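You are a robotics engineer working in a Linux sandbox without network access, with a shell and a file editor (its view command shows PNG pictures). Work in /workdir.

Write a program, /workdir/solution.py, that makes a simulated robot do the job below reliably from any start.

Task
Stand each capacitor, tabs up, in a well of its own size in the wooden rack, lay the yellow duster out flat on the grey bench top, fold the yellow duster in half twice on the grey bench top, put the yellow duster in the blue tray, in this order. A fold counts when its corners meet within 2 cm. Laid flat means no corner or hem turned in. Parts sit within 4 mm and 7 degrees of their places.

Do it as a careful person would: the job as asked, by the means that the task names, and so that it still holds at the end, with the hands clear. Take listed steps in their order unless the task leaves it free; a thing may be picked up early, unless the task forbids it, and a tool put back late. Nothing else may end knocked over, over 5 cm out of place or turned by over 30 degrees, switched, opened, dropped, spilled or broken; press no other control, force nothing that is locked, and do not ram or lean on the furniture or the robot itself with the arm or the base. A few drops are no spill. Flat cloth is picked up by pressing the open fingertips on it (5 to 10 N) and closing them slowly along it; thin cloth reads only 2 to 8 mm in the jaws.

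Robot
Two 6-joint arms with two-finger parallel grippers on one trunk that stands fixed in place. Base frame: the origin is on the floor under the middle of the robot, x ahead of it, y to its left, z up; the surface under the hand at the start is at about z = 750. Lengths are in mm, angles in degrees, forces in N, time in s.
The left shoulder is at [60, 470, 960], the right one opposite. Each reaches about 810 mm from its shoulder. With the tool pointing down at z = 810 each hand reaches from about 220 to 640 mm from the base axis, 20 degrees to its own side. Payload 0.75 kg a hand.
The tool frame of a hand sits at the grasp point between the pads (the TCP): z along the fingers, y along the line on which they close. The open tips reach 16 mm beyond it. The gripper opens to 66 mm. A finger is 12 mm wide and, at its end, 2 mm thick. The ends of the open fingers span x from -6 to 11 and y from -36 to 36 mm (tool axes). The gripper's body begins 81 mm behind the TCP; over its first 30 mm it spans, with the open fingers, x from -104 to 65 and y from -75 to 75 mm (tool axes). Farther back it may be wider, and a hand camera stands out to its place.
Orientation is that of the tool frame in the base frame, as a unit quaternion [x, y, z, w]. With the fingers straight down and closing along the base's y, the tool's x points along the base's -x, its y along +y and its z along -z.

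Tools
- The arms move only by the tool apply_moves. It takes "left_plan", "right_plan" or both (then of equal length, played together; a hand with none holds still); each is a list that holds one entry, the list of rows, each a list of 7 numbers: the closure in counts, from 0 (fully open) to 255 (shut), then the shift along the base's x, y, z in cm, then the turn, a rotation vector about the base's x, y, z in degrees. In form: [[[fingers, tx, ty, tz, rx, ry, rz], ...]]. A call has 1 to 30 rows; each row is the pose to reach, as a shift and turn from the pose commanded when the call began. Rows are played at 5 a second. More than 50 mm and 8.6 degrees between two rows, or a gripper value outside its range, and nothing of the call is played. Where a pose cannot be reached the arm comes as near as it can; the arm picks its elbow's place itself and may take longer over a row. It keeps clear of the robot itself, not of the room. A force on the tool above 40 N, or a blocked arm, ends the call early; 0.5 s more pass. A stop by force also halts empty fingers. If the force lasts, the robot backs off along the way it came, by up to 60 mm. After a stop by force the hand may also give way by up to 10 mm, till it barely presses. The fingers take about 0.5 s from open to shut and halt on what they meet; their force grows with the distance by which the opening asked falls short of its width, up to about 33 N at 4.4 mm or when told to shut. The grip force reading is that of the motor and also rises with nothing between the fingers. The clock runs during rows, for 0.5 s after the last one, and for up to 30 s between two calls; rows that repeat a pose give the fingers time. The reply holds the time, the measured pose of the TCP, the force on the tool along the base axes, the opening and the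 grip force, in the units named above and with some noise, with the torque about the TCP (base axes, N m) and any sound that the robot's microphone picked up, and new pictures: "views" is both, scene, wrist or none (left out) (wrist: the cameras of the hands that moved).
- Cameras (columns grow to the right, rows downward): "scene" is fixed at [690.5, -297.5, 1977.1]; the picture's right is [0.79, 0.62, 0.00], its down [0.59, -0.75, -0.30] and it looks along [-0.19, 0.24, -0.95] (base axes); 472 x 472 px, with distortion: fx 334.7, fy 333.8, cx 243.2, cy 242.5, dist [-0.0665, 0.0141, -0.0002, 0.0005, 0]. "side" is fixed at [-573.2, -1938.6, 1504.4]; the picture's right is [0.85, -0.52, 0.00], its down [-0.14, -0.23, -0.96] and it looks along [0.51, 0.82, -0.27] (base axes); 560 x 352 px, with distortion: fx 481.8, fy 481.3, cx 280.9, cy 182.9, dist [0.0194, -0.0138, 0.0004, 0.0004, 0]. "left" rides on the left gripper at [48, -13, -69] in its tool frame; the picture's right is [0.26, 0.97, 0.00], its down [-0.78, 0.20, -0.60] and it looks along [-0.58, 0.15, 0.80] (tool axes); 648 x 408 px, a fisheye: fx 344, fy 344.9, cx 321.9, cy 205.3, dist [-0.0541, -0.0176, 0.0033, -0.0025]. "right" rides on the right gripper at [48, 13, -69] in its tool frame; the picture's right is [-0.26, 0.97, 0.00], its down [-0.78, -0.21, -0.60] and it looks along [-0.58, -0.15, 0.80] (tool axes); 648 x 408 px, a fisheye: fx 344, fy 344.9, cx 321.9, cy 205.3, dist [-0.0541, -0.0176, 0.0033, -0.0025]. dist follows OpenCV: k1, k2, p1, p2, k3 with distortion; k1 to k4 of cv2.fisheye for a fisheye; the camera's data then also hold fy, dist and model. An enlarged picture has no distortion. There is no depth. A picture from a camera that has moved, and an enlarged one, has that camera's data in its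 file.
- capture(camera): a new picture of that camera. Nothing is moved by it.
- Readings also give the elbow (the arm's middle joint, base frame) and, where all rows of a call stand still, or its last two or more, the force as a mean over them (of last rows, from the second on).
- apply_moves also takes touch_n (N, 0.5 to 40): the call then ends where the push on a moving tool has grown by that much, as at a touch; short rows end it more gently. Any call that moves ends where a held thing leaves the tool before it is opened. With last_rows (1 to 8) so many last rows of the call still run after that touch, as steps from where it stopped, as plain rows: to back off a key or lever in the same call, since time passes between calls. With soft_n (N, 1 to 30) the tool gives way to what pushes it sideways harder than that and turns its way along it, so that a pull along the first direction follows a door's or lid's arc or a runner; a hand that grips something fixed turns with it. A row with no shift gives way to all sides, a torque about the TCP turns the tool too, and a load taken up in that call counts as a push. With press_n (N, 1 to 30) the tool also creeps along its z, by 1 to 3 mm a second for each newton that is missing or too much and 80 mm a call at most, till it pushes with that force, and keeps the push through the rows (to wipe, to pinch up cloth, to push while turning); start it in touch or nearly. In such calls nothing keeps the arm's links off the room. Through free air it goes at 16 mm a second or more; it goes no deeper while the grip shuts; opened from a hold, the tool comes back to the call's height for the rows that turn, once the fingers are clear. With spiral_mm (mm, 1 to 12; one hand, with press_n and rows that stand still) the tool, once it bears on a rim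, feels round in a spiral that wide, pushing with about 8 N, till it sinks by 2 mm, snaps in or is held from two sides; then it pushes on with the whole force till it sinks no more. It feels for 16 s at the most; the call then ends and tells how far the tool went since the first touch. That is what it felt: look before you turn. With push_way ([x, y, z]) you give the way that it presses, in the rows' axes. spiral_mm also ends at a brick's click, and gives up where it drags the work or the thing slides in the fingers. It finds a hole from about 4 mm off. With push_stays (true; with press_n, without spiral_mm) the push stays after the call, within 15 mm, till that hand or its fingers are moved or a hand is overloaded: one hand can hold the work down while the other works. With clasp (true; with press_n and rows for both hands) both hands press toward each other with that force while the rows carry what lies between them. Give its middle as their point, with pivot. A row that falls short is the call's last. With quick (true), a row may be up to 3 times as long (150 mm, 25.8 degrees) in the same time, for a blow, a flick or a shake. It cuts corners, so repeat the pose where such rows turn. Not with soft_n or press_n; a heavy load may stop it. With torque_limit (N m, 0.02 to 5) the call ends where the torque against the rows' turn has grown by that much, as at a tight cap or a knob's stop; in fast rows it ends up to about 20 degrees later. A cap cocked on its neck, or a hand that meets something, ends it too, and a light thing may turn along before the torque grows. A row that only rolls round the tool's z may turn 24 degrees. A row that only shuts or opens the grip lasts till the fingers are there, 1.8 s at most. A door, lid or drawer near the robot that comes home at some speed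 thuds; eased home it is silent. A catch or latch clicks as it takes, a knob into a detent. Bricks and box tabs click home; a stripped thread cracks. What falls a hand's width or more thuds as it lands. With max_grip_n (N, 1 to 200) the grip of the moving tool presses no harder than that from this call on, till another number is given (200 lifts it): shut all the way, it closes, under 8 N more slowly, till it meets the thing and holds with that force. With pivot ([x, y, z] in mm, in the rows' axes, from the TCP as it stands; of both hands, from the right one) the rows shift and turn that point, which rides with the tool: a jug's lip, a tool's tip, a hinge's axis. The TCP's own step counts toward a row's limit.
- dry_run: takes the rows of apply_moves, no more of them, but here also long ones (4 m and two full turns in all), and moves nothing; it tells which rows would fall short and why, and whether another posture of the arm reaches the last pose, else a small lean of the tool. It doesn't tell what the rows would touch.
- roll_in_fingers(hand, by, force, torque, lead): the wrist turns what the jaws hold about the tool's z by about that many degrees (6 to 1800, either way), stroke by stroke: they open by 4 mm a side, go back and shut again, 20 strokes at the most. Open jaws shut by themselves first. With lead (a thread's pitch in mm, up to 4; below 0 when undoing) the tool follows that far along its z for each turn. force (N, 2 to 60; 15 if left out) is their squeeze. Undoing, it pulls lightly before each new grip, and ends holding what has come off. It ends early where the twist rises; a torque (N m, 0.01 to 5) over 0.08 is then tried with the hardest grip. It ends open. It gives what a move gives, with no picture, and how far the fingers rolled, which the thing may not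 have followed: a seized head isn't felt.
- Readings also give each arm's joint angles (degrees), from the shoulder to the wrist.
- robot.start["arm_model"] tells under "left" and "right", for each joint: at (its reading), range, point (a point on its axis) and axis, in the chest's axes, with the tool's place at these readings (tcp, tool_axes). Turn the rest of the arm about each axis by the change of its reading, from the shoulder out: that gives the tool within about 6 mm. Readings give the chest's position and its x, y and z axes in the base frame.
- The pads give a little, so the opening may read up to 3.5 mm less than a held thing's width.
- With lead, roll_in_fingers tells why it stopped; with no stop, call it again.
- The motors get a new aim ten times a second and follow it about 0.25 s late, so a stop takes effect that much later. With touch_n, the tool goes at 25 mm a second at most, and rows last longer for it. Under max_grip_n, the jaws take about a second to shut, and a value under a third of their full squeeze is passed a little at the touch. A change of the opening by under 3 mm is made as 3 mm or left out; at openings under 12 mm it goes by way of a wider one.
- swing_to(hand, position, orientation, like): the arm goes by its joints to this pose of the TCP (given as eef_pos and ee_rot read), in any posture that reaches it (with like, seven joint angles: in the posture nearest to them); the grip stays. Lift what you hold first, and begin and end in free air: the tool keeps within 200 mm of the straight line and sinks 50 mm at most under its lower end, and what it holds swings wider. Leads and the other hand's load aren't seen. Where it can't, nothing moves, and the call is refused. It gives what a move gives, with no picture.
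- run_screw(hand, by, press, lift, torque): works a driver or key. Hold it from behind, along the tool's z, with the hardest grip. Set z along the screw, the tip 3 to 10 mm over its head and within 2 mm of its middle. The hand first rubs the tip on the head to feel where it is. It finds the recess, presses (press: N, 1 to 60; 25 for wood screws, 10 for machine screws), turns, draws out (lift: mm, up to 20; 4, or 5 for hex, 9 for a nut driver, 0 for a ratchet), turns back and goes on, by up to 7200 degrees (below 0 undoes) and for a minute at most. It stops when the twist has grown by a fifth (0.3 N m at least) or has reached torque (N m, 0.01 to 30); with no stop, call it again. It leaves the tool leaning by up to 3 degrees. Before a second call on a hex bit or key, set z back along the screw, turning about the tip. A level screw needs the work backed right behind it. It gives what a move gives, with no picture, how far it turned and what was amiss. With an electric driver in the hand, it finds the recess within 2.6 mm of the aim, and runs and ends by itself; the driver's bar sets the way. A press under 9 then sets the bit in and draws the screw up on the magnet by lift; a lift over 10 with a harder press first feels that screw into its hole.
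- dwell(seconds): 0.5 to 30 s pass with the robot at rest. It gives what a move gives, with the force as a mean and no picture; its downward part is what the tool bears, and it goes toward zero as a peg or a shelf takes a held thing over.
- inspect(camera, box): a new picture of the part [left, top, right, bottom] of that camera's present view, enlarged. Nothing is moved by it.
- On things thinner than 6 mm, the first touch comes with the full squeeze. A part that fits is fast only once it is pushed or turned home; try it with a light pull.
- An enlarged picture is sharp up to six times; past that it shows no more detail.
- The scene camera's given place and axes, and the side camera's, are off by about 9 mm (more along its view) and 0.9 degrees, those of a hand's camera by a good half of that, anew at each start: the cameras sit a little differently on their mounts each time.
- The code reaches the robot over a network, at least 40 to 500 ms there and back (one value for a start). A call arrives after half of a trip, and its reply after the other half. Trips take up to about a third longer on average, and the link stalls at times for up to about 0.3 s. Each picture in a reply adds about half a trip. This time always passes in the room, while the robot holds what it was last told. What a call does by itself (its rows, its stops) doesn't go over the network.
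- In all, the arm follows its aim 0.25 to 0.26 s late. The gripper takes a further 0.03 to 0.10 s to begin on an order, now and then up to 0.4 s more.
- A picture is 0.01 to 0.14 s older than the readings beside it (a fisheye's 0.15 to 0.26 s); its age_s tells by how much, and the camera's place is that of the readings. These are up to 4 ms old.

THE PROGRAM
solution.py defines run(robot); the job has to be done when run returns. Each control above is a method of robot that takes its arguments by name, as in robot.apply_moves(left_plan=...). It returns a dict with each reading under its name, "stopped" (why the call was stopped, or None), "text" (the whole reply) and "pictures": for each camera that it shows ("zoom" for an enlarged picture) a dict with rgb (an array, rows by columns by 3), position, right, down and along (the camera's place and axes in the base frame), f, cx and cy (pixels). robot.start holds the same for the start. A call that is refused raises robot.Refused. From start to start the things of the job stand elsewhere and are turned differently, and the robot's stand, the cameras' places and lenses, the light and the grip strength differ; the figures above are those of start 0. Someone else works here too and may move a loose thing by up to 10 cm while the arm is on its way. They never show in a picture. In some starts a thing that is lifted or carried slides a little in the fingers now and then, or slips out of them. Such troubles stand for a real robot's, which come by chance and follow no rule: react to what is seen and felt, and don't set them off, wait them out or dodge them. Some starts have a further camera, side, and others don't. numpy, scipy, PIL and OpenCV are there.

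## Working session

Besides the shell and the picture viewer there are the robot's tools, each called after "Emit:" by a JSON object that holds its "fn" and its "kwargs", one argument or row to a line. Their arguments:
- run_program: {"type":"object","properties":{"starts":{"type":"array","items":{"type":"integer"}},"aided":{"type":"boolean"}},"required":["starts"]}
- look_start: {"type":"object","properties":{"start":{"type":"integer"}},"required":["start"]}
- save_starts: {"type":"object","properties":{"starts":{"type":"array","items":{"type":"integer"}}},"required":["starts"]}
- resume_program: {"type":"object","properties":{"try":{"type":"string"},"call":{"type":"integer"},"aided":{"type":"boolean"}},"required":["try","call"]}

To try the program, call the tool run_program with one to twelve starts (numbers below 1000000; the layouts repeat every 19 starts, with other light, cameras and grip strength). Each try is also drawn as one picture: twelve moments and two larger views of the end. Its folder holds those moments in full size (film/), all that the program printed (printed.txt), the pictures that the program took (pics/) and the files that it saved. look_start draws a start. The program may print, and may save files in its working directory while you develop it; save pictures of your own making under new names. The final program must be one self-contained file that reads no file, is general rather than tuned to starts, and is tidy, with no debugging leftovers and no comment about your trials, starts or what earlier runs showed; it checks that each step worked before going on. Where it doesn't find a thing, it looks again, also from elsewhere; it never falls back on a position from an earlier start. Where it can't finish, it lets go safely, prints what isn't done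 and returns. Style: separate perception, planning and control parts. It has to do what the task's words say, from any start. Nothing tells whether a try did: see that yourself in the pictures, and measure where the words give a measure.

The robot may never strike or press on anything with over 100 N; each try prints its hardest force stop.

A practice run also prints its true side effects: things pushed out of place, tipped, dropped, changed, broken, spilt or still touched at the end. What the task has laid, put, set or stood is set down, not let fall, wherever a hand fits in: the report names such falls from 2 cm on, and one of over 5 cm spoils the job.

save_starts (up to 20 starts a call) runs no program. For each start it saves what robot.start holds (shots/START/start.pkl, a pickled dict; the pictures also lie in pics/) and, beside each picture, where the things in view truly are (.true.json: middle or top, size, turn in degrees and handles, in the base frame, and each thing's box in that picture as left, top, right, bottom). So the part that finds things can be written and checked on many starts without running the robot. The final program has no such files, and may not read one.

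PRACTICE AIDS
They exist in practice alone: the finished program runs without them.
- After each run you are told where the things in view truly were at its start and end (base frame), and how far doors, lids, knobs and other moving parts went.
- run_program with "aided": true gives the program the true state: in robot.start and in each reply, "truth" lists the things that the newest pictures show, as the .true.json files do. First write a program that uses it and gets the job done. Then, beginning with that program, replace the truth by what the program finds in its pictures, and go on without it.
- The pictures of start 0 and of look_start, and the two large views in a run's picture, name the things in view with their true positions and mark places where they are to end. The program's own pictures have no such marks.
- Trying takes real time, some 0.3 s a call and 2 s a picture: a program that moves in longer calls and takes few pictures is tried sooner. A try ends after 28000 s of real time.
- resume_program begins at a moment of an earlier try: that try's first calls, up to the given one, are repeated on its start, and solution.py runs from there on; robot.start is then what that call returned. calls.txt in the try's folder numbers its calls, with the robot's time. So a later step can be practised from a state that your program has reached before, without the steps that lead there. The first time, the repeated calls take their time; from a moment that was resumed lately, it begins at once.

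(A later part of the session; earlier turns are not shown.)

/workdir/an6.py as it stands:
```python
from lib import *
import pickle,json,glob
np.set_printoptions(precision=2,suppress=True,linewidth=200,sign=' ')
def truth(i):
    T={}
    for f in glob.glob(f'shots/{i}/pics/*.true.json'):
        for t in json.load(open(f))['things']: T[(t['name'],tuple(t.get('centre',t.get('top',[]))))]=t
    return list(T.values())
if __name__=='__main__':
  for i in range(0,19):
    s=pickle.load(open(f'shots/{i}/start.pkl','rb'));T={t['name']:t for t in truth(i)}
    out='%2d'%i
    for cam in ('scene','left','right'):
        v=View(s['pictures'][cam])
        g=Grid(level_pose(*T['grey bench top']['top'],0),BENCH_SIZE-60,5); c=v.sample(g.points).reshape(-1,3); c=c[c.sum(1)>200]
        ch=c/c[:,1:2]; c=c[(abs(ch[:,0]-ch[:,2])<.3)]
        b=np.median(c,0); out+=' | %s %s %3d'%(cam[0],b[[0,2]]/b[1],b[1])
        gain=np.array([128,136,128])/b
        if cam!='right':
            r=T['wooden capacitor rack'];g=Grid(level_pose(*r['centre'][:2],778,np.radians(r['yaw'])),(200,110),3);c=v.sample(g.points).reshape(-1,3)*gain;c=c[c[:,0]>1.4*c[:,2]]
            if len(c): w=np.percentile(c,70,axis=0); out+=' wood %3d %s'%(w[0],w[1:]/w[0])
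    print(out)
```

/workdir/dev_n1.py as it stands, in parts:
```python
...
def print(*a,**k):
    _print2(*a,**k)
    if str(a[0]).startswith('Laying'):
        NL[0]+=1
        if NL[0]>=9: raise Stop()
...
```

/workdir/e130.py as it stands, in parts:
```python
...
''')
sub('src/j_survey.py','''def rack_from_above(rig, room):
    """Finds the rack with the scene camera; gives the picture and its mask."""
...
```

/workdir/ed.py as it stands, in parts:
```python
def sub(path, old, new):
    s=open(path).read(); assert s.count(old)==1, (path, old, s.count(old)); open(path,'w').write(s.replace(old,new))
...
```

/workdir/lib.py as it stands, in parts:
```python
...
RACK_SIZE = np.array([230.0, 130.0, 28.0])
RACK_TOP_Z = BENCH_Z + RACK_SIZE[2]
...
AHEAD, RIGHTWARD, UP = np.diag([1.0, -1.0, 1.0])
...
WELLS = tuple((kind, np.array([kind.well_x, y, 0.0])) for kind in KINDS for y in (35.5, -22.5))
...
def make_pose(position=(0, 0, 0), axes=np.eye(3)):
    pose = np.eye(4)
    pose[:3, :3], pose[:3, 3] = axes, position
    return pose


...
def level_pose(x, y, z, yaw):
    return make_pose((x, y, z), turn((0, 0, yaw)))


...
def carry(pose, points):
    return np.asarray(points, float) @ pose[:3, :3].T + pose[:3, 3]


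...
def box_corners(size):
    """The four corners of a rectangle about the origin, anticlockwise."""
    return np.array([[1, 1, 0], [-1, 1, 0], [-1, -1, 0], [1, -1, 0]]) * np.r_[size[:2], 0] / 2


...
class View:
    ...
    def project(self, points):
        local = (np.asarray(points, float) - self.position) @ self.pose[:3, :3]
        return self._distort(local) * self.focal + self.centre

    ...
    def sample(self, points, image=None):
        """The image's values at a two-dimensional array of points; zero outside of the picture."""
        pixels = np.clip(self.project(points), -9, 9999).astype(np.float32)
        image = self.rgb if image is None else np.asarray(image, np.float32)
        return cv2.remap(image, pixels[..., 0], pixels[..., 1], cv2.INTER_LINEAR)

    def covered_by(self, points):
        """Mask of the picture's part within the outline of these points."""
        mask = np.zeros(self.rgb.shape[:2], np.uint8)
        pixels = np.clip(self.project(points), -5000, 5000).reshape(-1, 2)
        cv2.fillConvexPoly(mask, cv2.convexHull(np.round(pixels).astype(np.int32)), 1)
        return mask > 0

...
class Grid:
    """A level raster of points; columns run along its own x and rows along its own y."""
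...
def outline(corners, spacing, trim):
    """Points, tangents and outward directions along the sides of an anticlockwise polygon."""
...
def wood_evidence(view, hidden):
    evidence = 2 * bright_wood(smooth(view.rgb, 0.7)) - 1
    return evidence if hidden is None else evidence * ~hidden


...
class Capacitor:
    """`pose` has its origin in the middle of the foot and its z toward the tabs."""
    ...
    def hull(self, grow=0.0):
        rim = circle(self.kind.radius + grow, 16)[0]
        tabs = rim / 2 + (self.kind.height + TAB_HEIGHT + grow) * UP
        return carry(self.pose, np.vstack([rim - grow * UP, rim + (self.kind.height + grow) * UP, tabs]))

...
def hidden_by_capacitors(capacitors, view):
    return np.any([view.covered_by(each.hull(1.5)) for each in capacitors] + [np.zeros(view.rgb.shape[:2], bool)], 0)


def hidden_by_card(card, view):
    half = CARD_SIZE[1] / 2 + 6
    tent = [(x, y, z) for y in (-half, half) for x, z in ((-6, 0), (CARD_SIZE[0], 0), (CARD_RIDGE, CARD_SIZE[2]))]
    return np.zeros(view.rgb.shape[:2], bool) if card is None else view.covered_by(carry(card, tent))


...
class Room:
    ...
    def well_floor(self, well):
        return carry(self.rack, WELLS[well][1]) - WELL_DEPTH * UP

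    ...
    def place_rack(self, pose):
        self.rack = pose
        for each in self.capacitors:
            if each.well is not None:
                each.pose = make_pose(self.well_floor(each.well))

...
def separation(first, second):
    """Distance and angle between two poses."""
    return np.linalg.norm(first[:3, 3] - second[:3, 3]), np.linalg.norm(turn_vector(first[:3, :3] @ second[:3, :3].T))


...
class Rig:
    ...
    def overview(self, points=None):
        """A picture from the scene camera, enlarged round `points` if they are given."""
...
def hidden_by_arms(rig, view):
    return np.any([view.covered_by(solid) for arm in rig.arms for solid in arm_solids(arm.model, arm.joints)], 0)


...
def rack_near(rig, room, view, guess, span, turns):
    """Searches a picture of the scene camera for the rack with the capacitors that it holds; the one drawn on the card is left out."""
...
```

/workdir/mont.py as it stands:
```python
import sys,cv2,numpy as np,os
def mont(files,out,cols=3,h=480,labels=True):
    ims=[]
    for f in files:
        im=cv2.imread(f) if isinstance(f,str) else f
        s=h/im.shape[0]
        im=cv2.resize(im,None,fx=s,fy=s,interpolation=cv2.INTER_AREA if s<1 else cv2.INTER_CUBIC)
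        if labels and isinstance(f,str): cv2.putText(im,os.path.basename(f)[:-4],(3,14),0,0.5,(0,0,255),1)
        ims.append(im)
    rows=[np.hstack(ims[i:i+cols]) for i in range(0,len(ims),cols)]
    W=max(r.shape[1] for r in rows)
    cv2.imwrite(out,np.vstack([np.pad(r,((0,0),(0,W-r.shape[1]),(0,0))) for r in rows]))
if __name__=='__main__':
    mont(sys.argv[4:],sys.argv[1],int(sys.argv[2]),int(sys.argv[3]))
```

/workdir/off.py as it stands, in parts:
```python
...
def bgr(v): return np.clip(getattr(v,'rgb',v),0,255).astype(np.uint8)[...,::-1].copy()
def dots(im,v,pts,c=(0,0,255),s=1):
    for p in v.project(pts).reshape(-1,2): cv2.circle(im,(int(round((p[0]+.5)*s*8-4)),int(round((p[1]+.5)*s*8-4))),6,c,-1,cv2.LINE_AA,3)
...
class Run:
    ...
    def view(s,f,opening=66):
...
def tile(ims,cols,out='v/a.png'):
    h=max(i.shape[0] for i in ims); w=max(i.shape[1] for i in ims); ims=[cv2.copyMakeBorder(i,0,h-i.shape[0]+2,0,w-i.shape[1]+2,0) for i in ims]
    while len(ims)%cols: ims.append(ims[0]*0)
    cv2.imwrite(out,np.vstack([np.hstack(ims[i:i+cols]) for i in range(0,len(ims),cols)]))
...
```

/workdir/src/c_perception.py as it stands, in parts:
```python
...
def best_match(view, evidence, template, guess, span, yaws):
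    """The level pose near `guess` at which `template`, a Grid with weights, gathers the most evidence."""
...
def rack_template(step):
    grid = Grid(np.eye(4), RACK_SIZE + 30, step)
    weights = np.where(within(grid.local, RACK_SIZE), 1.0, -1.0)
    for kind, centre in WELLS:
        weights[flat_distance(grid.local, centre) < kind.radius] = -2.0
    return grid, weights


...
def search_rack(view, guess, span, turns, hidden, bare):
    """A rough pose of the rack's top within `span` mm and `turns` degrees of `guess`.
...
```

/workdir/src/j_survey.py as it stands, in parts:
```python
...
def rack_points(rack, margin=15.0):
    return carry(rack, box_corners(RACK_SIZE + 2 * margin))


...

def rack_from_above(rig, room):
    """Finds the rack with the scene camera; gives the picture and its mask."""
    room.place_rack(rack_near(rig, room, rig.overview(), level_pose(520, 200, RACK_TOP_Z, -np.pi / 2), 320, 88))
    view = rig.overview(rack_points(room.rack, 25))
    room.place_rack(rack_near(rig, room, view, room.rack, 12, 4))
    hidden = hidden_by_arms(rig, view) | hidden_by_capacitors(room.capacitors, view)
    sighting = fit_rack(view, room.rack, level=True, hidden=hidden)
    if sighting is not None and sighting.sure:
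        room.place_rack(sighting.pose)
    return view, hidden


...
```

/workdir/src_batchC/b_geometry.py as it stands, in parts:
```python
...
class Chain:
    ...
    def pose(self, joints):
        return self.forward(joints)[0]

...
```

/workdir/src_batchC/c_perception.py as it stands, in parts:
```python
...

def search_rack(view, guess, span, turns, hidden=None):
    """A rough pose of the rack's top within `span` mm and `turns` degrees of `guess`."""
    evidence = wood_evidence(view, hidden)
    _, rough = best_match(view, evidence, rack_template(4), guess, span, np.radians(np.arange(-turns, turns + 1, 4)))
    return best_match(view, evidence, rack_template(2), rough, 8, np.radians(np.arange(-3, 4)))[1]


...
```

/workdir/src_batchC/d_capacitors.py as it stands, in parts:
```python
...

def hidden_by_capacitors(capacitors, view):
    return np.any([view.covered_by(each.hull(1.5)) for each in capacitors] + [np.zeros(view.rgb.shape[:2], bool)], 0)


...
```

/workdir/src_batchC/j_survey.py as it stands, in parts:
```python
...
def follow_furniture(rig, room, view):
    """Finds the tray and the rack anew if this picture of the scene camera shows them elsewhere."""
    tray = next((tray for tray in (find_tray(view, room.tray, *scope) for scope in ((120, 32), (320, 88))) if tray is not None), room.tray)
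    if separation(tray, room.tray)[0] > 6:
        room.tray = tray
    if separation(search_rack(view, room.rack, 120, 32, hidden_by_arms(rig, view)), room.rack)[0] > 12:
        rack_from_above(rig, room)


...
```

```bash
cd /workdir; cat src/h_control.py; cat lg.sh lg2.sh; ./lg2.sh 123_start23 | head -80
```

```text
# ======================================================================================================
# Control
# ======================================================================================================

ROW_TIME, MOST_ROWS = 0.2, 30
ROW_SHIFT, ROW_TURN = 48.0, np.radians(8.3)
STIFFNESS = np.array([43.0, 265.0, 227.0, 10.0, 37.0, 10.4])  # of the joints, in N m per radian


class Friction:
    """Learns how far from its aim each joint comes to rest: it sags under its load and drags against its motion."""

    def __init__(self):
        # For each joint, in degrees: offset, sag per N m, drag, drag per N m.
        self.terms = np.array([[0, 0, 0.12, 0], [0, 0.11, 0.2, 0.075], [0, 0.05, 0.15, 0.06]] + [[0, 0, 0.25, 0]] * 3)
        self.spread = np.tile(np.diag(np.array([0.15, 0.04, 0.1, 0.02]) ** 2), (6, 1, 1))

    @staticmethod
    def _factors(torques, ways):
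        return np.stack([np.ones(6), torques, -ways, -ways * np.abs(torques)], 1)

    def lag(self, torques, ways):
        return np.radians(np.sum(self._factors(torques, ways) * self.terms, 1))

    def learn(self, torques, ways, lag, travel):
        """Takes in the lag of those joints that came to rest after moving."""
        misses = np.degrees(lag - self.lag(torques, ways))
        for i, factors in enumerate(self._factors(torques, ways)):
            if abs(ways[i]) > 0.9 and abs(misses[i]) < 1.5:
                self.spread[i] += np.diag([1.0, 0, 0.3, 0]) * (0.02 + 0.002 * min(np.degrees(travel), 30)) ** 2
                gain = self.spread[i] @ factors / (factors @ self.spread[i] @ factors + 0.06 ** 2)
                self.terms[i] += gain * misses[i]
                self.terms[i, 2:] = np.maximum(self.terms[i, 2:], 0.0)
                self.spread[i] -= np.outer(gain, factors @ self.spread[i])

    def expect_new_load(self):
        self.spread[:, 0, 0] += np.array([0, 0.3, 0.2, 0.1, 0.2, 0]) ** 2


class Arm:
    """What is known of one arm: its readings, the pose that it was last told, and its grip."""

    def __init__(self, side, start):
        self.side = side
        self.model, self.friction = ArmModel(side, start), Friction()
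        self.frame = View(start['pictures'][side])
        self.bench_colour = bench_colour(self.frame)
        self.command, self.guessed = None, False
        self.closure, self.rest = 0.0, RESTS[side][0]
        self.read(start)

    def read(self, reply):
        joints = np.radians(np.array(reply[self.side + '_joint angles'])[Chain.JOINTS])
        pose, jacobian, _ = self.model.chain.forward(joints)
        miss, shifts = reply[self.side + '_eef_pos'] - pose[:3, 3], jacobian[:3]
        self.joints = joints + shifts.T @ np.linalg.solve(shifts @ shifts.T + 150 ** 2 * np.eye(3), miss)
        self.opening = reply[self.side + '_gripper_width']
        self.grip_force = reply[self.side + '_gripper_force']

    @property
    def pose(self):
        return self.model.tool(self.joints)

    @property
    def position(self):
        return self.pose[:3, 3]

    @property
    def tip(self):
        return carry(self.pose, TIP)

    @property
    def sign(self):
        """The way along y to this arm's own side."""
        return 1 if self.side == 'left' else -1

    def joints_along(self, poses):
        track, joints = [], self.joints
        least = min(np.radians(1), self.model.chain.margin(joints) - np.radians(0.5))
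        for pose in poses:
            joints = self.model.joints_for(pose, joints)
            if joints is None or self.model.chain.margin(joints) < least:
                raise Trouble(f'the {self.side} arm does not reach {np.round(pose[:3, 3])}')
            track.append(joints)
        return np.array(track)

    def aims_along(self, track):
        """Joint aims that make up for sag and drag, and the way in which each joint moves last."""
        aims, ways, former = [], np.zeros(6), self.joints
        for joints in track:
            step = joints - former
            ways = np.where(np.abs(step) > np.radians(0.015), np.sign(step), ways)
            former = np.where(np.abs(step) > np.radians(0.015), joints, former)
            aims.append(joints - self.friction.lag(self.model.chain.weight_torques(joints), ways))
        return aims, ways

    def resting_aim(self, joints):
        """The aim under which the joints stay where they are without creeping."""
        return joints - self.friction.lag(self.model.chain.weight_torques(joints), np.zeros(6))

    def pressing_aim(self, joints, force):
        """The aim under which the fingertips, held up at these joints, press down with this force."""
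        pose, jacobian, _ = self.model.chain.forward(joints)
        torques = -force * (jacobian[:3].T + np.cross(jacobian[3:].T, pose[:3, :3] @ TIP)) @ UP / 1000
        lag = self.friction.lag(self.model.chain.weight_torques(joints), np.clip(torques / 0.3, -1, 1))
        return joints + torques / STIFFNESS - lag

    def row(self, command, closure):
        swing = turn_vector(command[:3, :3] @ self.command[:3, :3].T)
        return [float(value) for value in np.r_[closure, (command[:3, 3] - self.command[:3, 3]) / 10, np.degrees(swing)]]


def closure_for(opening):
    return float(np.clip(255 * (1 - opening / FULL_OPENING), 0, 255))


def separation(first, second):
    """Distance and angle between two poses."""
    return np.linalg.norm(first[:3, 3] - second[:3, 3]), np.linalg.norm(turn_vector(first[:3, :3] @ second[:3, :3].T))


def timed_rows(routes, speed, spin):
    """The poses, row by row, along routes of equally many poses, played together with a gentle start and end."""
    legs = np.array([[separation(a, b) for a, b in zip(route, route[1:])] for route in routes]).max(0)
    ends = np.r_[0, np.cumsum(np.maximum(legs[:, 0] / speed, np.degrees(legs[:, 1]) / spin) + 1e-6)]
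    count = int(np.ceil(ends[-1] / ROW_TIME + (0.9 if ends[-1] > 0.05 else 0)))
    paces = np.minimum(1.0, np.minimum(np.arange(1, count + 1), np.arange(count, 0, -1)) / 2)
    marks = np.interp(np.cumsum(paces) / paces.sum() * ends[-1], ends, np.arange(len(ends)))
    spots = [(min(int(mark), len(legs) - 1), mark - min(int(mark), len(legs) - 1)) for mark in marks]
    return [[blend(route[leg], route[leg + 1], share) for leg, share in spots] for route in routes]


def within_row_limits(starts, commands):
    """The rows of commands for several arms, with more put in wherever a step would be too long."""
    rows, former = [], starts
    for row in zip(*commands):
        steps = np.array([separation(a, b) for a, b in zip(former, row)]) / (ROW_SHIFT, ROW_TURN)
        parts = int(steps.max()) + 1
        rows += [[blend(a, b, (i + 1) / parts) for a, b in zip(former, row)] for i in range(parts)]
        former = row
    return rows


class Rig:
    """The robot's two arms and its cameras. Poses are true ones, as far as the arms' models know."""

    def __init__(self, robot):
        self.robot, self.time = robot, robot.start['t']
        self.left, self.right = self.arms = tuple(Arm(side, robot.start) for side in ('left', 'right'))
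        scene = View(robot.start['pictures']['scene'])
        self.scene_pose, self.scene_given, self.scene_colour = scene.pose, scene.pose, bench_colour(scene)
        self.scene_frame = scene

    def other(self, arm):
        return self.right if arm is self.left else self.left

    def _call(self, control, **arguments):
        try:
            reply = getattr(self.robot, control)(**arguments)
        except self.robot.Refused as refusal:
            raise Trouble(f'{control} was refused: {refusal}') from refusal
        self.time = reply.get('t', self.time)
        if 'left_joint angles' in reply:
            for arm in self.arms:
                arm.read(reply)
        return reply

    def _swing(self, arm, joints):
        command = arm.model.chain.pose(arm.resting_aim(joints))
        reply = self._call('swing_to', hand=arm.side, position=command[:3, 3].tolist(),
                           orientation=Rotation.from_matrix(command[:3, :3]).as_quat().tolist(),
                           like=np.insert(np.degrees(joints), 2, 0.0).tolist())
        arm.command, arm.guessed = None if reply['stopped'] else command, False

    def know_command(self, arm):
        """Rows count from the pose last told, which a stop or a press changes; a swing on the spot sets it anew."""
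        for _ in range(3):
            if arm.command is None or arm.guessed:
                try:
                    self._swing(arm, arm.joints)
                except Trouble:                   # too near to the other hand: a guess has to do till they are apart
                    if arm.command is None:
                        arm.command, arm.guessed = arm.model.chain.pose(arm.resting_aim(arm.joints)), True
                    return
        if arm.command is None:
            raise Trouble(f'the {arm.side} arm is held up')

    def _play(self, arms, rows, closures=None, **options):
        """Plays rows of commands; gives the last reply."""
        calls = -(-len(rows) // MOST_ROWS)
        for part in np.array_split(np.arange(len(rows)), calls):
            plans = {arm.side + '_plan': [[arm.row(rows[k][i], arm.closure if closures is None else closures[k][i])
                                           for k in part]] for i, arm in enumerate(arms)}
            reply = self._call('apply_moves', **plans, **options)
            for i, arm in enumerate(arms):
                arm.command = None if reply['stopped'] else rows[part[-1]][i]
            if reply['stopped']:
                break
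        return reply

    def move(self, routes, speed=160.0, spin=36.0, free=True):
        """Takes each arm through its list of poses; with `free` nothing is to hold the hands back."""
        arms = list(routes)
        for arm in arms:
            self.know_command(arm)
        timed = timed_rows([[arm.pose] + list(routes[arm]) for arm in arms], speed, spin)
        tracks = [arm.joints_along(poses) for arm, poses in zip(arms, timed)]
        plans = [arm.aims_along(track) for arm, track in zip(arms, tracks)]
        commands = [[arm.model.chain.pose(aim) for aim in aims + [aims[-1], arm.resting_aim(track[-1])]]
                    for arm, track, (aims, _) in zip(arms, tracks, plans)]
        before = [arm.joints for arm in arms]
        reply = self._play(arms, within_row_limits([arm.command for arm in arms], commands))
        if reply['stopped']:
            raise (Slip if 'left the tool' in reply['stopped'] else Trouble)(reply['stopped'])
        for arm, track, (aims, ways), was in zip(arms, tracks, plans, before):
            if np.abs(arm.joints - track[-1]).max() > np.radians(1.4 if free else 4.0):
                arm.command = None                # the robot has changed the order, to keep clear of itself
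            elif free:
                moved = np.abs(arm.joints - was) > np.radians(0.08)
                arm.friction.learn(arm.model.chain.weight_torques(arm.joints), ways * moved,
                                   arm.joints - aims[-1], np.abs(track[-1] - was).max())

    def go(self, arm, *poses, **manner):
        self.move({arm: poses}, **manner)

    def settle(self, arm, pose, tolerance=0.5, tries=4):
        """Corrects the hand's pose till it is within `tolerance` mm."""
        for _ in range(tries):
            distance, angle = separation(arm.pose, pose)
            if distance + 60 * angle < tolerance:
                return
            self.go(arm, pose, speed=60)

    def press(self, routes, forces, openings=None):
        """Takes the fingertips through these poses, one to a row, pressing down with this force, or with a force each.

        `openings` holds the grips' opening for each row, or an opening each.
        """
        arms = list(routes)
        for arm in arms:
            self.know_command(arm)
        commands = [[arm.model.chain.pose(arm.pressing_aim(joints, force)) for joints in arm.joints_along(routes[arm])]
                    for arm, force in zip(arms, np.broadcast_to(forces, len(arms)))]
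        rows = within_row_limits([arm.command for arm in arms], commands)
        closures = [[arm.closure for arm in arms]] * len(rows)
        if openings is not None:
            closures[-len(openings):] = [[closure_for(each) for each in np.broadcast_to(row, len(arms))] for row in openings]
        for arm, closure in zip(arms, closures[-1]):
            arm.closure = closure
        return self._play(arms, rows, closures)

    def grip(self, openings, rows=1, **options):
        """Sets the openings of the hands, which stand still, over so many rows."""
        arms = list(openings)
        for arm in arms:
            self.know_command(arm)
        closures = np.linspace([arm.closure for arm in arms], [closure_for(openings[arm]) for arm in arms], rows + 1)[1:]
        for arm, closure in zip(arms, closures[-1]):
            arm.closure = closure
        self._play(arms, [[arm.command for arm in arms]] * rows, closures, **options)

    def look(self, arm, points=None):
        """A picture from a hand's camera, enlarged round `points` if they are given."""
        if points is None:
            view = View(self._call('capture', camera=arm.side)['pictures'][arm.side])
            arm.bench_colour = bench_colour(view, arm.bench_colour)
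            arm.joints = arm.model.joints_behind(view, arm.joints)
            pose = arm.pose @ arm.model.seat
        else:
            box = arm.frame.placed(arm.pose @ arm.model.seat).box_round(points)
            view = View(self._call('inspect', camera=arm.side, box=box)['pictures']['zoom'])
            arm.bench_colour = bench_colour(view, arm.bench_colour)
            pose = arm.pose @ arm.model.seat @ inverse(arm.model.chain.pose(arm.joints) @ arm.model.mount) @ view.pose
        view.rgb *= GREY / arm.bench_colour
        return view.placed(pose)

    def overview(self, points=None):
        """A picture from the scene camera, enlarged round `points` if they are given."""
        if points is None:
            view = View(self._call('capture', camera='scene')['pictures']['scene'])
        else:
            box = self.scene_frame.placed(self.scene_pose).box_round(points)
            view = View(self._call('inspect', camera='scene', box=box)['pictures']['zoom'])
        self.scene_colour = bench_colour(view, self.scene_colour)
        view.rgb *= GREY / self.scene_colour
        return view.placed(self.scene_pose @ inverse(self.scene_given) @ view.pose)
#!/bin/bash
# lg.sh run : compact log
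date; cut -c1-${2:-210} runs/$1/log.txt | sed 's/ gf [0-9.]* F \[[^]]*\]//g; s/ stopped None//; s/  */ /g'
awk '/STATE racked/{p=1} p' runs/$1/log.txt | grep -E "TROUBLE|^Tak|^Lay|first_touch|apex_touch|pinch_apex|take_lowest|follows|lies_flat|far_corner_t|pinchers|lay_away|hold_level|first_fold" | sed -E 's/ call [0-9]+ t / /; s/^ +//' | cut -c1-${2:-110}
lies_flat 338.7 False
far_corner_touches 338.7 []
first_touch 338.7 left [392, 123] yaw 12 lean 5
pinch_up TROUBLE the duster is not in the fingers 356.2
pinchers 359.4 []
Taking the duster up anew: the fingers miss it.
lies_flat 363.4 False
far_corner_touches 363.4 []
first_touch 363.4 left [387, 144] yaw 9 lean 5
pinchers 385.5 ['left']
take_lowest_corner 423.5 L[395, 38, 1378] 2.4 R[424, 70, 958] 1.8
hold_level 427.8 L[474, 245, 1057] 2.4 R[473, -146, 1061] 1.8
follows 0.38 [314, 13]
follows 1.00 [361, 54]
apex_touch 433.1 left [455, -47] yaw -53 lean 23
pinchers 458.6 ['left']
pinch_apex 458.6 ('left', 'keeper', None)
take_lowest_corner 494.7 L[395, 41, 1383] 2.1 R[400, 126, 954] 1.2
hold_level 500.4 L[475, 252, 1059] 2.1 R[472, -152, 1059] 1.2
apex_touch 506.1 None
pinch_apex 506.1 (None, 'keeper', 'left')
take_lowest_corner 544.2 L[395, 40, 1381] 2.1 R[393, 125, 945] 1.5
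hold_level 550.0 L[474, 255, 1059] 2.1 R[473, -154, 1060] 1.5
apex_touch 555.6 None
pinch_apex 555.6 (None, 'keeper', 'left')
Taking the duster up anew: the duster does not open out.
lies_flat 588.9 False
far_corner_touches 588.9 []
first_touch 588.9 left [266, 145] yaw -58 lean -1
pinchers 608.1 ['left']
take_lowest_corner 651.4 L[396, 41, 1379] 3.3 R[440, -16, 1096] 1.8
hold_level 655.1 L[395, 187, 1345] 3.3 R[394, -86, 1347] 1.5
take_lowest_corner 678.6 L[375, 18, 974] 1.5 R[393, -11, 1382] 1.5
hold_level 683.4 L[473, 238, 1060] 1.5 R[473, -140, 1058] 1.5
apex_touch 688.8 None
pinch_apex 688.8 (None, 'keeper', None)
take_lowest_corner 745.0 L[395, 39, 1377] 1.5 R[390, -9, 990] 1.8
hold_level 749.4 L[472, 231, 1058] 1.5 R[473, -132, 1059] 1.8
apex_touch 755.0 None
pinch_apex 755.0 (None, 'keeper', None)
Taking the duster up anew: the duster does not open out.
lies_flat 783.8 False
far_corner_touches 783.8 []
first_touch 783.8 left [484, -5] yaw -11 lean 23
pinchers 801.2 ['left']
take_lowest_corner 843.7 L[394, 42, 1381] 6.3 R[409, 115, 1001] 2.7
hold_level 848.0 L[473, 230, 1060] 5.1 R[473, -129, 1062] 2.7
apex_touch 853.6 None
pinch_apex 853.6 (None, 'keeper', None)
take_lowest_corner 902.5 L[394, 42, 1381] 4.8 R[405, 133, 995] 1.5
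hold_level 907.1 L[473, 235, 1059] 4.5 R[472, -134, 1059] 1.2
apex_touch 912.6 None
pinch_apex 912.6 (None, 'keeper', None)
Taking the duster up anew: the duster does not open out.
lies_flat 940.9 False
far_corner_touches 940.9 []
first_touch 940.9 left [446, 8] yaw -50 lean 8
pinchers 963.0 ['left']
take_lowest_corner 992.5 L[394, 40, 1380] 3.0 R[386, -2, 986] 1.2
hold_level 996.8 L[475, 236, 1059] 3.0 R[474, -134, 1062] 1.2
follows 0.96 [352, 24]
follows 0.30 [329, 60]
apex_touch 1002.6 right [444, 126] yaw 54 lean 38
pinchers 1032.9 ['right']
pinch_apex 1032.9 ('right', 'keeper', None)
take_lowest_corner 1066.4 L[343, -42, 953] 1.8 R[395, -11, 1382] 3.0
hold_level 1072.3 L[474, 250, 1061] 1.8 R[474, -149, 1062] 3.0
follows 0.76 [319, -15]
follows 0.96 [308, 22]
apex_touch 1077.9 left [405, -77] yaw -55 lean 23
```

```bash
cd /workdir; grep -n -i "rack" runs/123_start26/log.txt | head -20 | cut -c1-200; grep -i -n "rack" runs/123_start26/printed.txt | head; ls runs/123_start26/pics | sed -n 1,400p | grep -n "scene" | head -20; cat > an110.py <<'E'
from off import *
r=Run('123_start26','surveyed'); rig,room=r.rig,r.room
room.capacitors=[Capacitor(k,make_pose(room.well_floor(w)),w) for w,(k,_) in enumerate(WELLS)]
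v=r.view(210); p=rack_near(rig,room,v,room.rack,120,32)
print(room.rack[:3,3],p[:3,3],room.card[:3,3])
c=v.project(room.rack[:3,3][None])[0].astype(int)
ims=[]
e=wood_evidence(v,hidden_by_arms(rig,v))
for base in (bgr(v),np.dstack([(e*120+128).astype(np.uint8)]*3)):
    s=5; im=cv2.resize(base,None,fx=s,fy=s,interpolation=cv2.INTER_CUBIC)
    dots(im,v,carry(room.rack,outline(box_corners(RACK_SIZE),5,0)[0]),(0,0,255),s); dots(im,v,carry(p,outline(box_corners(RACK_SIZE),5,0)[0]),(0,255,0),s)
    ims.append(im[max(0,c[1]-60)*s:(c[1]+60)*s,max(0,c[0]-70)*s:(c[0]+70)*s])
tile(ims,2)
E
python3 an110.py
```

```text
1:  photograph_rack call 18 t 27.3 (4, 4)
3:  photograph_rack call 31 t 53.3 (6, 6)
5:  photograph_rack call 53 t 90.6 (7, 7)
14:  carry_capacitor call 69 t 127.4 white slide [ 0.  0.  0.] (np.True_, True) rack [ 585.01  376.28] -111.6 op 28.0
19:  carry_capacitor call 85 t 158.6 black slide [ 0.  0.  0.] (np.True_, True) rack [ 585.11  376.45] -111.5 op 38.4
20:  carry_capacitor call 93 t 172.9 black slide [ 0.  0.  0.] (np.True_, True) rack [ 585.08  376.08] -111.6 op 38.4
25:  carry_capacitor call 109 t 204.0 white slide [ 0.  0.  0.] (np.True_, True) rack [ 584.68  376.22] -111.6 op 28.0
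30:  carry_capacitor call 121 t 229.6 silver slide [ 0.  0.  0.] (np.True_, True) rack [ 584.74  376.43] -111.6 op 33.6
35:  carry_capacitor call 136 t 260.6 silver slide [ 0.  0.  0.] (np.True_, True) rack [ 584.72  376.22] -111.6 op 32.8
40:  carry_capacitor call 149 t 291.0 blue slide [ 0.  0.  0.] (np.True_, False) rack [ 584.72  376.22] -111.6 op 23.6
41:  carry_capacitor call 151 t 297.3 blue slide [ 0.  0.  0.] (np.True_, True) rack [ 584.16  375.34] -111.5 op 23.6
42:  carry_capacitor call 155 t 305.4 blue slide [ 0.  0.  0.] (np.True_, True) rack [ 584.96  376.3 ] -111.6 op 23.6
43:  carry_capacitor call 160 t 314.7 blue slide [ 0.  0.  0.] (np.True_, True) rack [ 585.26  376.4 ] -111.6 op 23.6
48:  carry_capacitor call 174 t 343.5 black slide [ 0.  0.  0.] (np.True_, True) rack [ 584.85  376.07] -111.7 op 38.8
53:  carry_capacitor call 189 t 374.6 blue slide [ 0.  0.  0.] (np.True_, True) rack [ 584.96  376.22] -111.7 op 22.8
5:000_scene.json
6:000_scene.png
9:005_scene.json
10:005_scene.png
13:007_scene.json
14:007_scene.png
31:023_scene.json
32:023_scene.png
73:069_scene.json
74:069_scene.png
77:071_scene.json
78:071_scene.png
79:072_scene.json
80:072_scene.png
129:182_scene.json
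130:182_scene.png
161:246_scene.json
162:246_scene.png
163:247_scene.json
164:247_scene.png
[ 585.07  375.83  778.  ] [ 571.81  342.36  778.  ] [ 725.86  302.21  750.  ]
```

View /workdir/v/a.png

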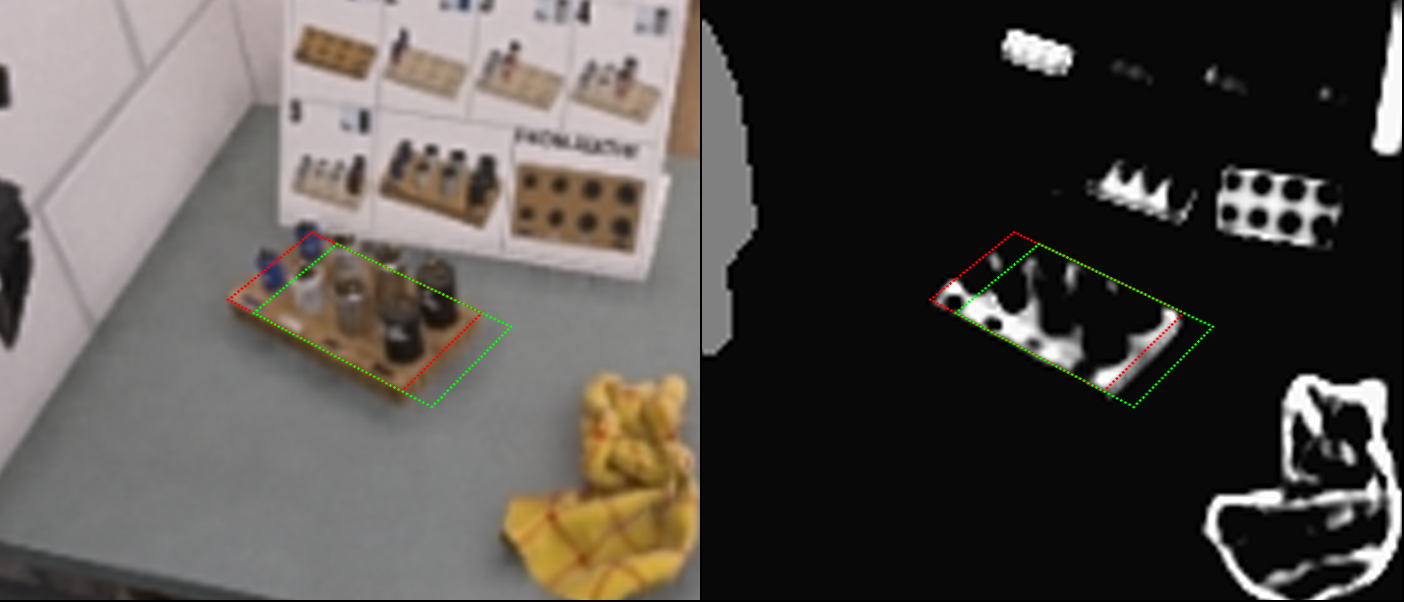

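```bash
cd /workdir; cat >> an110.py <<'E'
g,w=rack_template(4); b=(v.sample(carry(room.rack,g.local),hidden_by_capacitors(room.capacitors,v))<0.5)
e=wood_evidence(v,hidden_by_arms(rig,v)|hidden_by_card(room.card,v))
for nm,ww in (('plain',w),('bare',w*b)):
    print(nm,[round(best_match(v,e,(g,ww),room.rack@level_pose(dx,0,0,0),0,[0.])[0],2) for dx in range(-48,49,6)])
    print(nm,[round(best_match(v,e,(g,ww),room.rack@level_pose(0,dx,0,0),0,[0.])[0],2) for dx in range(-48,49,6)])
print(b.mean())
im=np.dstack([(w*b*60+128).astype(np.uint8)]*3); im2=np.dstack([(v.sample(carry(room.rack,g.local),e)*120+128).astype(np.uint8)]*3)
tile([cv2.resize(i,None,fx=10,fy=10,interpolation=0) for i in (im,im2)],2)
for c in sorted(r.bycall):
    if 195<c<216: print(c,r.bycall[c])
E
python3 an110.py; sed -n 1,20p src/a_head.py >/dev/null; sed -n 215,240p src/c_perception.py
```

```text
[ 585.07  375.83  778.  ] [ 571.81  342.36  778.  ] [ 725.86  302.21  750.  ]
plain [np.float64(0.14), np.float64(0.12), np.float64(0.11), np.float64(0.1), np.float64(0.11), np.float64(0.14), np.float64(0.18), np.float64(0.22), np.float64(0.23), np.float64(0.19), np.float64(0.13), np.float64(0.08), np.float64(0.07), np.float64(0.1), np.float64(0.15), np.float64(0.2), np.float64(0.24)]
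plain [np.float64(0.19), np.float64(0.16), np.float64(0.11), np.float64(0.07), np.float64(0.06), np.float64(0.08), np.float64(0.13), np.float64(0.2), np.float64(0.23), np.float64(0.19), np.float64(0.11), np.float64(0.05), np.float64(-0.0), np.float64(-0.04), np.float64(-0.05), np.float64(-0.02), np.float64(0.02)]
bare [np.float64(0.43), np.float64(0.45), np.float64(0.48), np.float64(0.49), np.float64(0.46), np.float64(0.42), np.float64(0.42), np.float64(0.45), np.float64(0.5), np.float64(0.5), np.float64(0.48), np.float64(0.5), np.float64(0.55), np.float64(0.6), np.float64(0.62), np.float64(0.59), np.float64(0.53)]
bare [np.float64(0.2), np.float64(0.19), np.float64(0.19), np.float64(0.19), np.float64(0.2), np.float64(0.24), np.float64(0.31), np.float64(0.41), np.float64(0.5), np.float64(0.45), np.float64(0.32), np.float64(0.17), np.float64(0.01), np.float64(-0.13), np.float64(-0.15), np.float64(-0.05), np.float64(0.07)]
0.28630393996247655
198 runs/123_start26/pics/233_left.png
200 runs/123_start26/pics/235_left.png
202 runs/123_start26/pics/237_left.png
204 runs/123_start26/pics/239_left.png
206 runs/123_start26/pics/241_left.png
208 runs/123_start26/pics/244_left.png
210 runs/123_start26/pics/246_scene.png
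211 runs/123_start26/pics/247_scene.png
212 runs/123_start26/pics/248_zoom.png
213 runs/123_start26/pics/249_zoom.png
214 runs/123_start26/pics/250_zoom.png
215 runs/123_start26/pics/251_zoom.png
        facing = np.sum(inwards * (world - view.position), 1) > 0
        shown = view.shows(world, 6) & np.select([parts == 'top', parts == 'foot'], [~facing, facing & level], True)
        if hidden is not None:
            shown &= values_at(hidden, view.project(world), 1) < 0.1
        edges = snap_to_edges(view, world, tangents @ pose[:3, :3].T, inwards, reach, toward_wood, 15)
        edges.found &= shown & (shares(edges.after)[1] < 0.78) & ((shares(edges.before)[1] < 0.8) | (parts != 'well'))
        if edges.found.sum() < 30:
            return None
        trust = np.where(parts == 'foot', 0.4, 1.0)[edges.found]
        fit = least_squares(lambda x: np.r_[trust * (edges.misses(view, carry(moved(x), points)) + x[-1]), 3 * x[-1], 0.01 * x],
                            np.zeros(len(free) + 1), loss='cauchy', f_scale=max(0.3, reach / 6))
        pose = moved(fit.x)
    support = int(np.sum(np.abs(fit.fun[:edges.found.sum()]) < 0.7))
    return Sighting(pose, np.linalg.inv(np.linalg.inv(fit.jac.T @ fit.jac)[:-1, :-1]), support, support / shown.sum())


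def find_bench(view):
    """The pose of the bench top's middle."""
    points, _, outwards = outline(box_corners(BENCH_SIZE), 10, 10)
    colours, grey = smooth(view.rgb, 0.7), bench_grey(smooth(view.rgb, 0.7))
    shifts = at_height(np.array(list(itertools.product(np.arange(420, 700, 3.0), np.arange(0, 230, 3.0)))), BENCH_Z)
    inner, outer = (shifts[:, None] + points + side * outwards for side in (-5, 5))
    contrast = ramp(np.linalg.norm(view.sample(inner, colours) - view.sample(outer, colours), axis=-1), 4, 45)
    scores = (contrast * view.sample(inner, grey) * view.shows(outer)).sum(1)
    near_best = flat_distance(shifts, shifts[scores.argmax()]) < 10
    return make_pose(np.average(shifts, 0, near_best * ramp(scores / scores.max(), 0.9, 1.0)))
```

View /workdir/v/a.png

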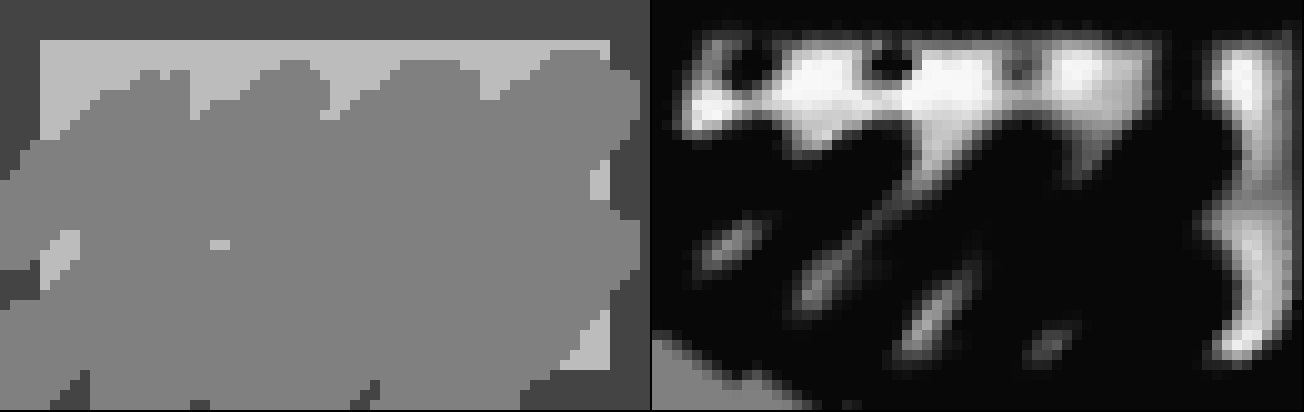

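```bash
cd /workdir; cat > an111.py <<'E'
from off import *
for run in sys.argv[1:]:
    r=Run(run,'surveyed'); rig,room=r.rig,r.room
    room.capacitors=[Capacitor(k,make_pose(room.well_floor(w)),w) for w,(k,_) in enumerate(WELLS)]
    cs=[c for c,f in sorted(r.bycall.items()) if f.endswith('_scene.png')]
    cs=[210] if run=='123_start26' else [617,622] if run=='123_start35' else cs[-3:-2]
    for c in cs:
        v=r.view(c); g,w=rack_template(4); P=carry(room.rack,g.local)
        cov=v.sample(P,np.any([v.covered_by(np.maximum(e.hull(),(-1e9,-1e9,RACK_TOP_Z))) for e in room.capacitors],0))
        e=wood_evidence(v,hidden_by_arms(rig,v)|hidden_by_card(room.card,v))
        out=[]
        for cw in (0,-0.5,-1):
            ww=w*(1-cov)+cw*cov
            s0,p0=best_match(v,e,(g,ww),room.rack,8,np.radians([-2,0,2]))
            best=-9
            for yaw in np.radians(np.arange(-88,89,4)):
                area=Grid(room.rack@level_pose(0,0,0,yaw),2*g.half*g.step+2*320,g.step)
                sc=cv2.matchTemplate(v.sample(area.points,e),ww.astype(np.float32),cv2.TM_CCORR)/np.abs(ww).sum()
                yy,xx=np.indices(sc.shape); d=np.hypot(yy-(sc.shape[0]-1)/2,xx-(sc.shape[1]-1)/2)*4
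                best=max(best,sc[d>16].max())
            out.append('%.2f/%.2f'%(s0,best))
        print(run,c,out,flush=True)
E
(python3 an111.py 123_start26 123_start22 123_start23 123_start25 123_start27 123_start28 > /tmp/a1.txt 2>&1 &  python3 an111.py 123_start30 123_start32 123_start35 123_start38 123_start53 123_start55 > /tmp/a2.txt 2>&1; wait); cat /tmp/a1.txt /tmp/a2.txt
```

```text
123_start26 210 ['0.42/0.35', '0.62/0.55', '0.70/0.68']
123_start22 431 ['0.37/0.27', '0.50/0.39', '0.58/0.47']
123_start23 499 ['0.43/0.30', '0.57/0.44', '0.64/0.52']
123_start25 543 ['0.39/0.25', '0.50/0.36', '0.57/0.44']
123_start27 414 ['0.40/0.24', '0.51/0.35', '0.58/0.43']
123_start28 550 ['0.44/0.27', '0.52/0.35', '0.57/0.41']
123_start30 564 ['0.42/0.29', '0.54/0.42', '0.61/0.50']
123_start32 438 ['0.40/0.25', '0.50/0.35', '0.57/0.43']
123_start35 617 ['0.16/0.24', '0.35/0.34', '0.47/0.42']
123_start35 622 ['0.41/0.26', '0.53/0.39', '0.61/0.47']
123_start38 376 ['0.36/0.22', '0.45/0.26', '0.51/0.34']
123_start53 506 ['0.46/0.24', '0.56/0.35', '0.62/0.44']
123_start55 566 ['0.37/0.25', '0.49/0.36', '0.56/0.46']
```

```bash
cd /workdir; cp src_batchC/c_perception.py src_batchC/j_survey.py src/; cat > e131.py <<'E'
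from ed import *
sub('src/c_perception.py','''def search_rack(view, guess, span, turns, hidden=None):
    """A rough pose of the rack's top within `span` mm and `turns` degrees of `guess`."""
    evidence = wood_evidence(view, hidden)
    _, rough = best_match(view, evidence, rack_template(4), guess, span, np.radians(np.arange(-turns, turns + 1, 4)))
    return best_match(view, evidence, rack_template(2), rough, 8, np.radians(np.arange(-3, 4)))[1]
''','''def search_rack(view, hidden, known, filled):
    """A rough pose of the rack's top; one near the `known` pose, if there is any, unless another one fits clearly better.

    `filled` is the mask of what would stand in the rack's wells at the known pose.
    """
    def template(step):
        grid, weights = rack_template(step)
        covered = 0.0 if known is None else view.sample(carry(known, grid.local), filled)
        return grid, weights * (1 - covered) - 0.5 * covered

    evidence, coarse = wood_evidence(view, hidden), template(4)
    score, rough = best_match(view, evidence, coarse, level_pose(520, 200, RACK_TOP_Z, -np.pi / 2), 320, np.radians(np.arange(-88, 89, 4)))
    if known is not None:
        near_score, near = best_match(view, evidence, coarse, known, 8, np.radians((-4, 0, 4)))
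        rough = near if near_score > score - 0.06 else rough
    return refine_rack(view, evidence, template(2), rough)
''')
sub('src/c_perception.py','''    return refine_rack(view, evidence, template(2), rough)
''','''    return best_match(view, evidence, template(2), rough, 8, np.radians(np.arange(-3, 4)))[1]
''')
sub('src/j_survey.py','''def rack_from_above(rig, room):
    """Finds the rack with the scene camera; gives the picture and its mask."""
    view = rig.overview()
    rough = search_rack(view, level_pose(520, 200, RACK_TOP_Z, -np.pi / 2), 320, 88, hidden_by_arms(rig, view))
    view = rig.overview(rack_points(rough, 25))
    hidden = hidden_by_arms(rig, view)
    room.place_rack(search_rack(view, rough, 12, 4, hidden))
    hidden |= hidden_by_capacitors(room.capacitors, view)
''','''def rack_in(rig, room, view):
    """The rough pose of the rack in a picture of the scene camera; the racks that are drawn on the card are left out."""
    standing = [view.covered_by(np.maximum(each.hull(), RACK_TOP_Z * UP - 1e6 * (1 - UP))) for each in room.capacitors if each.well is not None]
    return search_rack(view, hidden_by_arms(rig, view) | hidden_by_card(room.card, view), room.rack,
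                       np.any(standing + [np.zeros(view.rgb.shape[:2], bool)], 0))


def rack_from_above(rig, room):
    """Finds the rack with the scene camera; gives the picture and its mask."""
    room.place_rack(rack_in(rig, room, rig.overview()))
    view = rig.overview(rack_points(room.rack, 25))
    room.place_rack(rack_in(rig, room, view))
    hidden = hidden_by_arms(rig, view) | hidden_by_capacitors(room.capacitors, view)
''')
sub('src/j_survey.py','separation(search_rack(view, room.rack, 120, 32, hidden_by_arms(rig, view)), room.rack)[0] > 12','separation(rack_in(rig, room, view), room.rack)[0] > 12')
sub('src/j_survey.py','''    standing = [view.covered_by(np.maximum(each.hull(), RACK_TOP_Z * UP - 1e6 * (1 - UP))) for each in room.capacitors if each.well is not None]
    return search_rack(view, hidden_by_arms(rig, view) | hidden_by_card(room.card, view), room.rack,
                       np.any(standing + [np.zeros(view.rgb.shape[:2], bool)], 0))
''','''    filled = hidden_by_capacitors([each for each in room.capacitors if each.well is not None], view, 0.0, RACK_TOP_Z)
    return search_rack(view, hidden_by_arms(rig, view) | hidden_by_card(room.card, view), room.rack, filled)
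''')
sub('src/d_capacitors.py','''def hidden_by_capacitors(capacitors, view):
    return np.any([view.covered_by(each.hull(1.5)) for each in capacitors] + [np.zeros(view.rgb.shape[:2], bool)], 0)
''','''def hidden_by_capacitors(capacitors, view, grow=1.5, above=0.0):
    hulls = [np.maximum(each.hull(grow), (-np.inf, -np.inf, above)) for each in capacitors]
    return np.any([view.covered_by(hull) for hull in hulls] + [np.zeros(view.rgb.shape[:2], bool)], 0)
''')
E
python3 e131.py; grep -n "def sample" -A14 src/b_geometry.py; grep -n "def values_at" -A10 src/*.py
```

```text
174:    def sample(self, points, image=None):
175-        """The image's values at a two-dimensional array of points; zero outside of the picture."""
176-        pixels = np.clip(self.project(points), -9, 9999).astype(np.float32)
177-        image = self.rgb if image is None else np.asarray(image, np.float32)
178-        return cv2.remap(image, pixels[..., 0], pixels[..., 1], cv2.INTER_LINEAR)
179-
180-    def covered_by(self, points):
181-        """Mask of the picture's part within the outline of these points."""
182-        mask = np.zeros(self.rgb.shape[:2], np.uint8)
183-        pixels = np.clip(self.project(points), -5000, 5000).reshape(-1, 2)
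184-        cv2.fillConvexPoly(mask, cv2.convexHull(np.round(pixels).astype(np.int32)), 1)
185-        return mask > 0
186-
187-    def box_round(self, points, least=40):
188-        """A square part of the picture that holds these points, as far as it can."""
src/c_perception.py:62:def values_at(image, pixels, outside=np.nan):
src/c_perception.py-63-    where = [pixels[..., 1], pixels[..., 0]]
src/c_perception.py-64-    if image.ndim == 2:
src/c_perception.py-65-        return ndimage.map_coordinates(np.asarray(image, np.float32), where, order=1, cval=outside)
src/c_perception.py-66-    return np.stack([values_at(image[..., i], pixels, outside) for i in range(image.shape[2])], -1)
src/c_perception.py-67-
src/c_perception.py-68-
src/c_perception.py-69-@dataclass
src/c_perception.py-70-class Edges:
src/c_perception.py-71-    """Where a picture shows the edges of a model."""
src/c_perception.py-72-    pixels: np.ndarray
```

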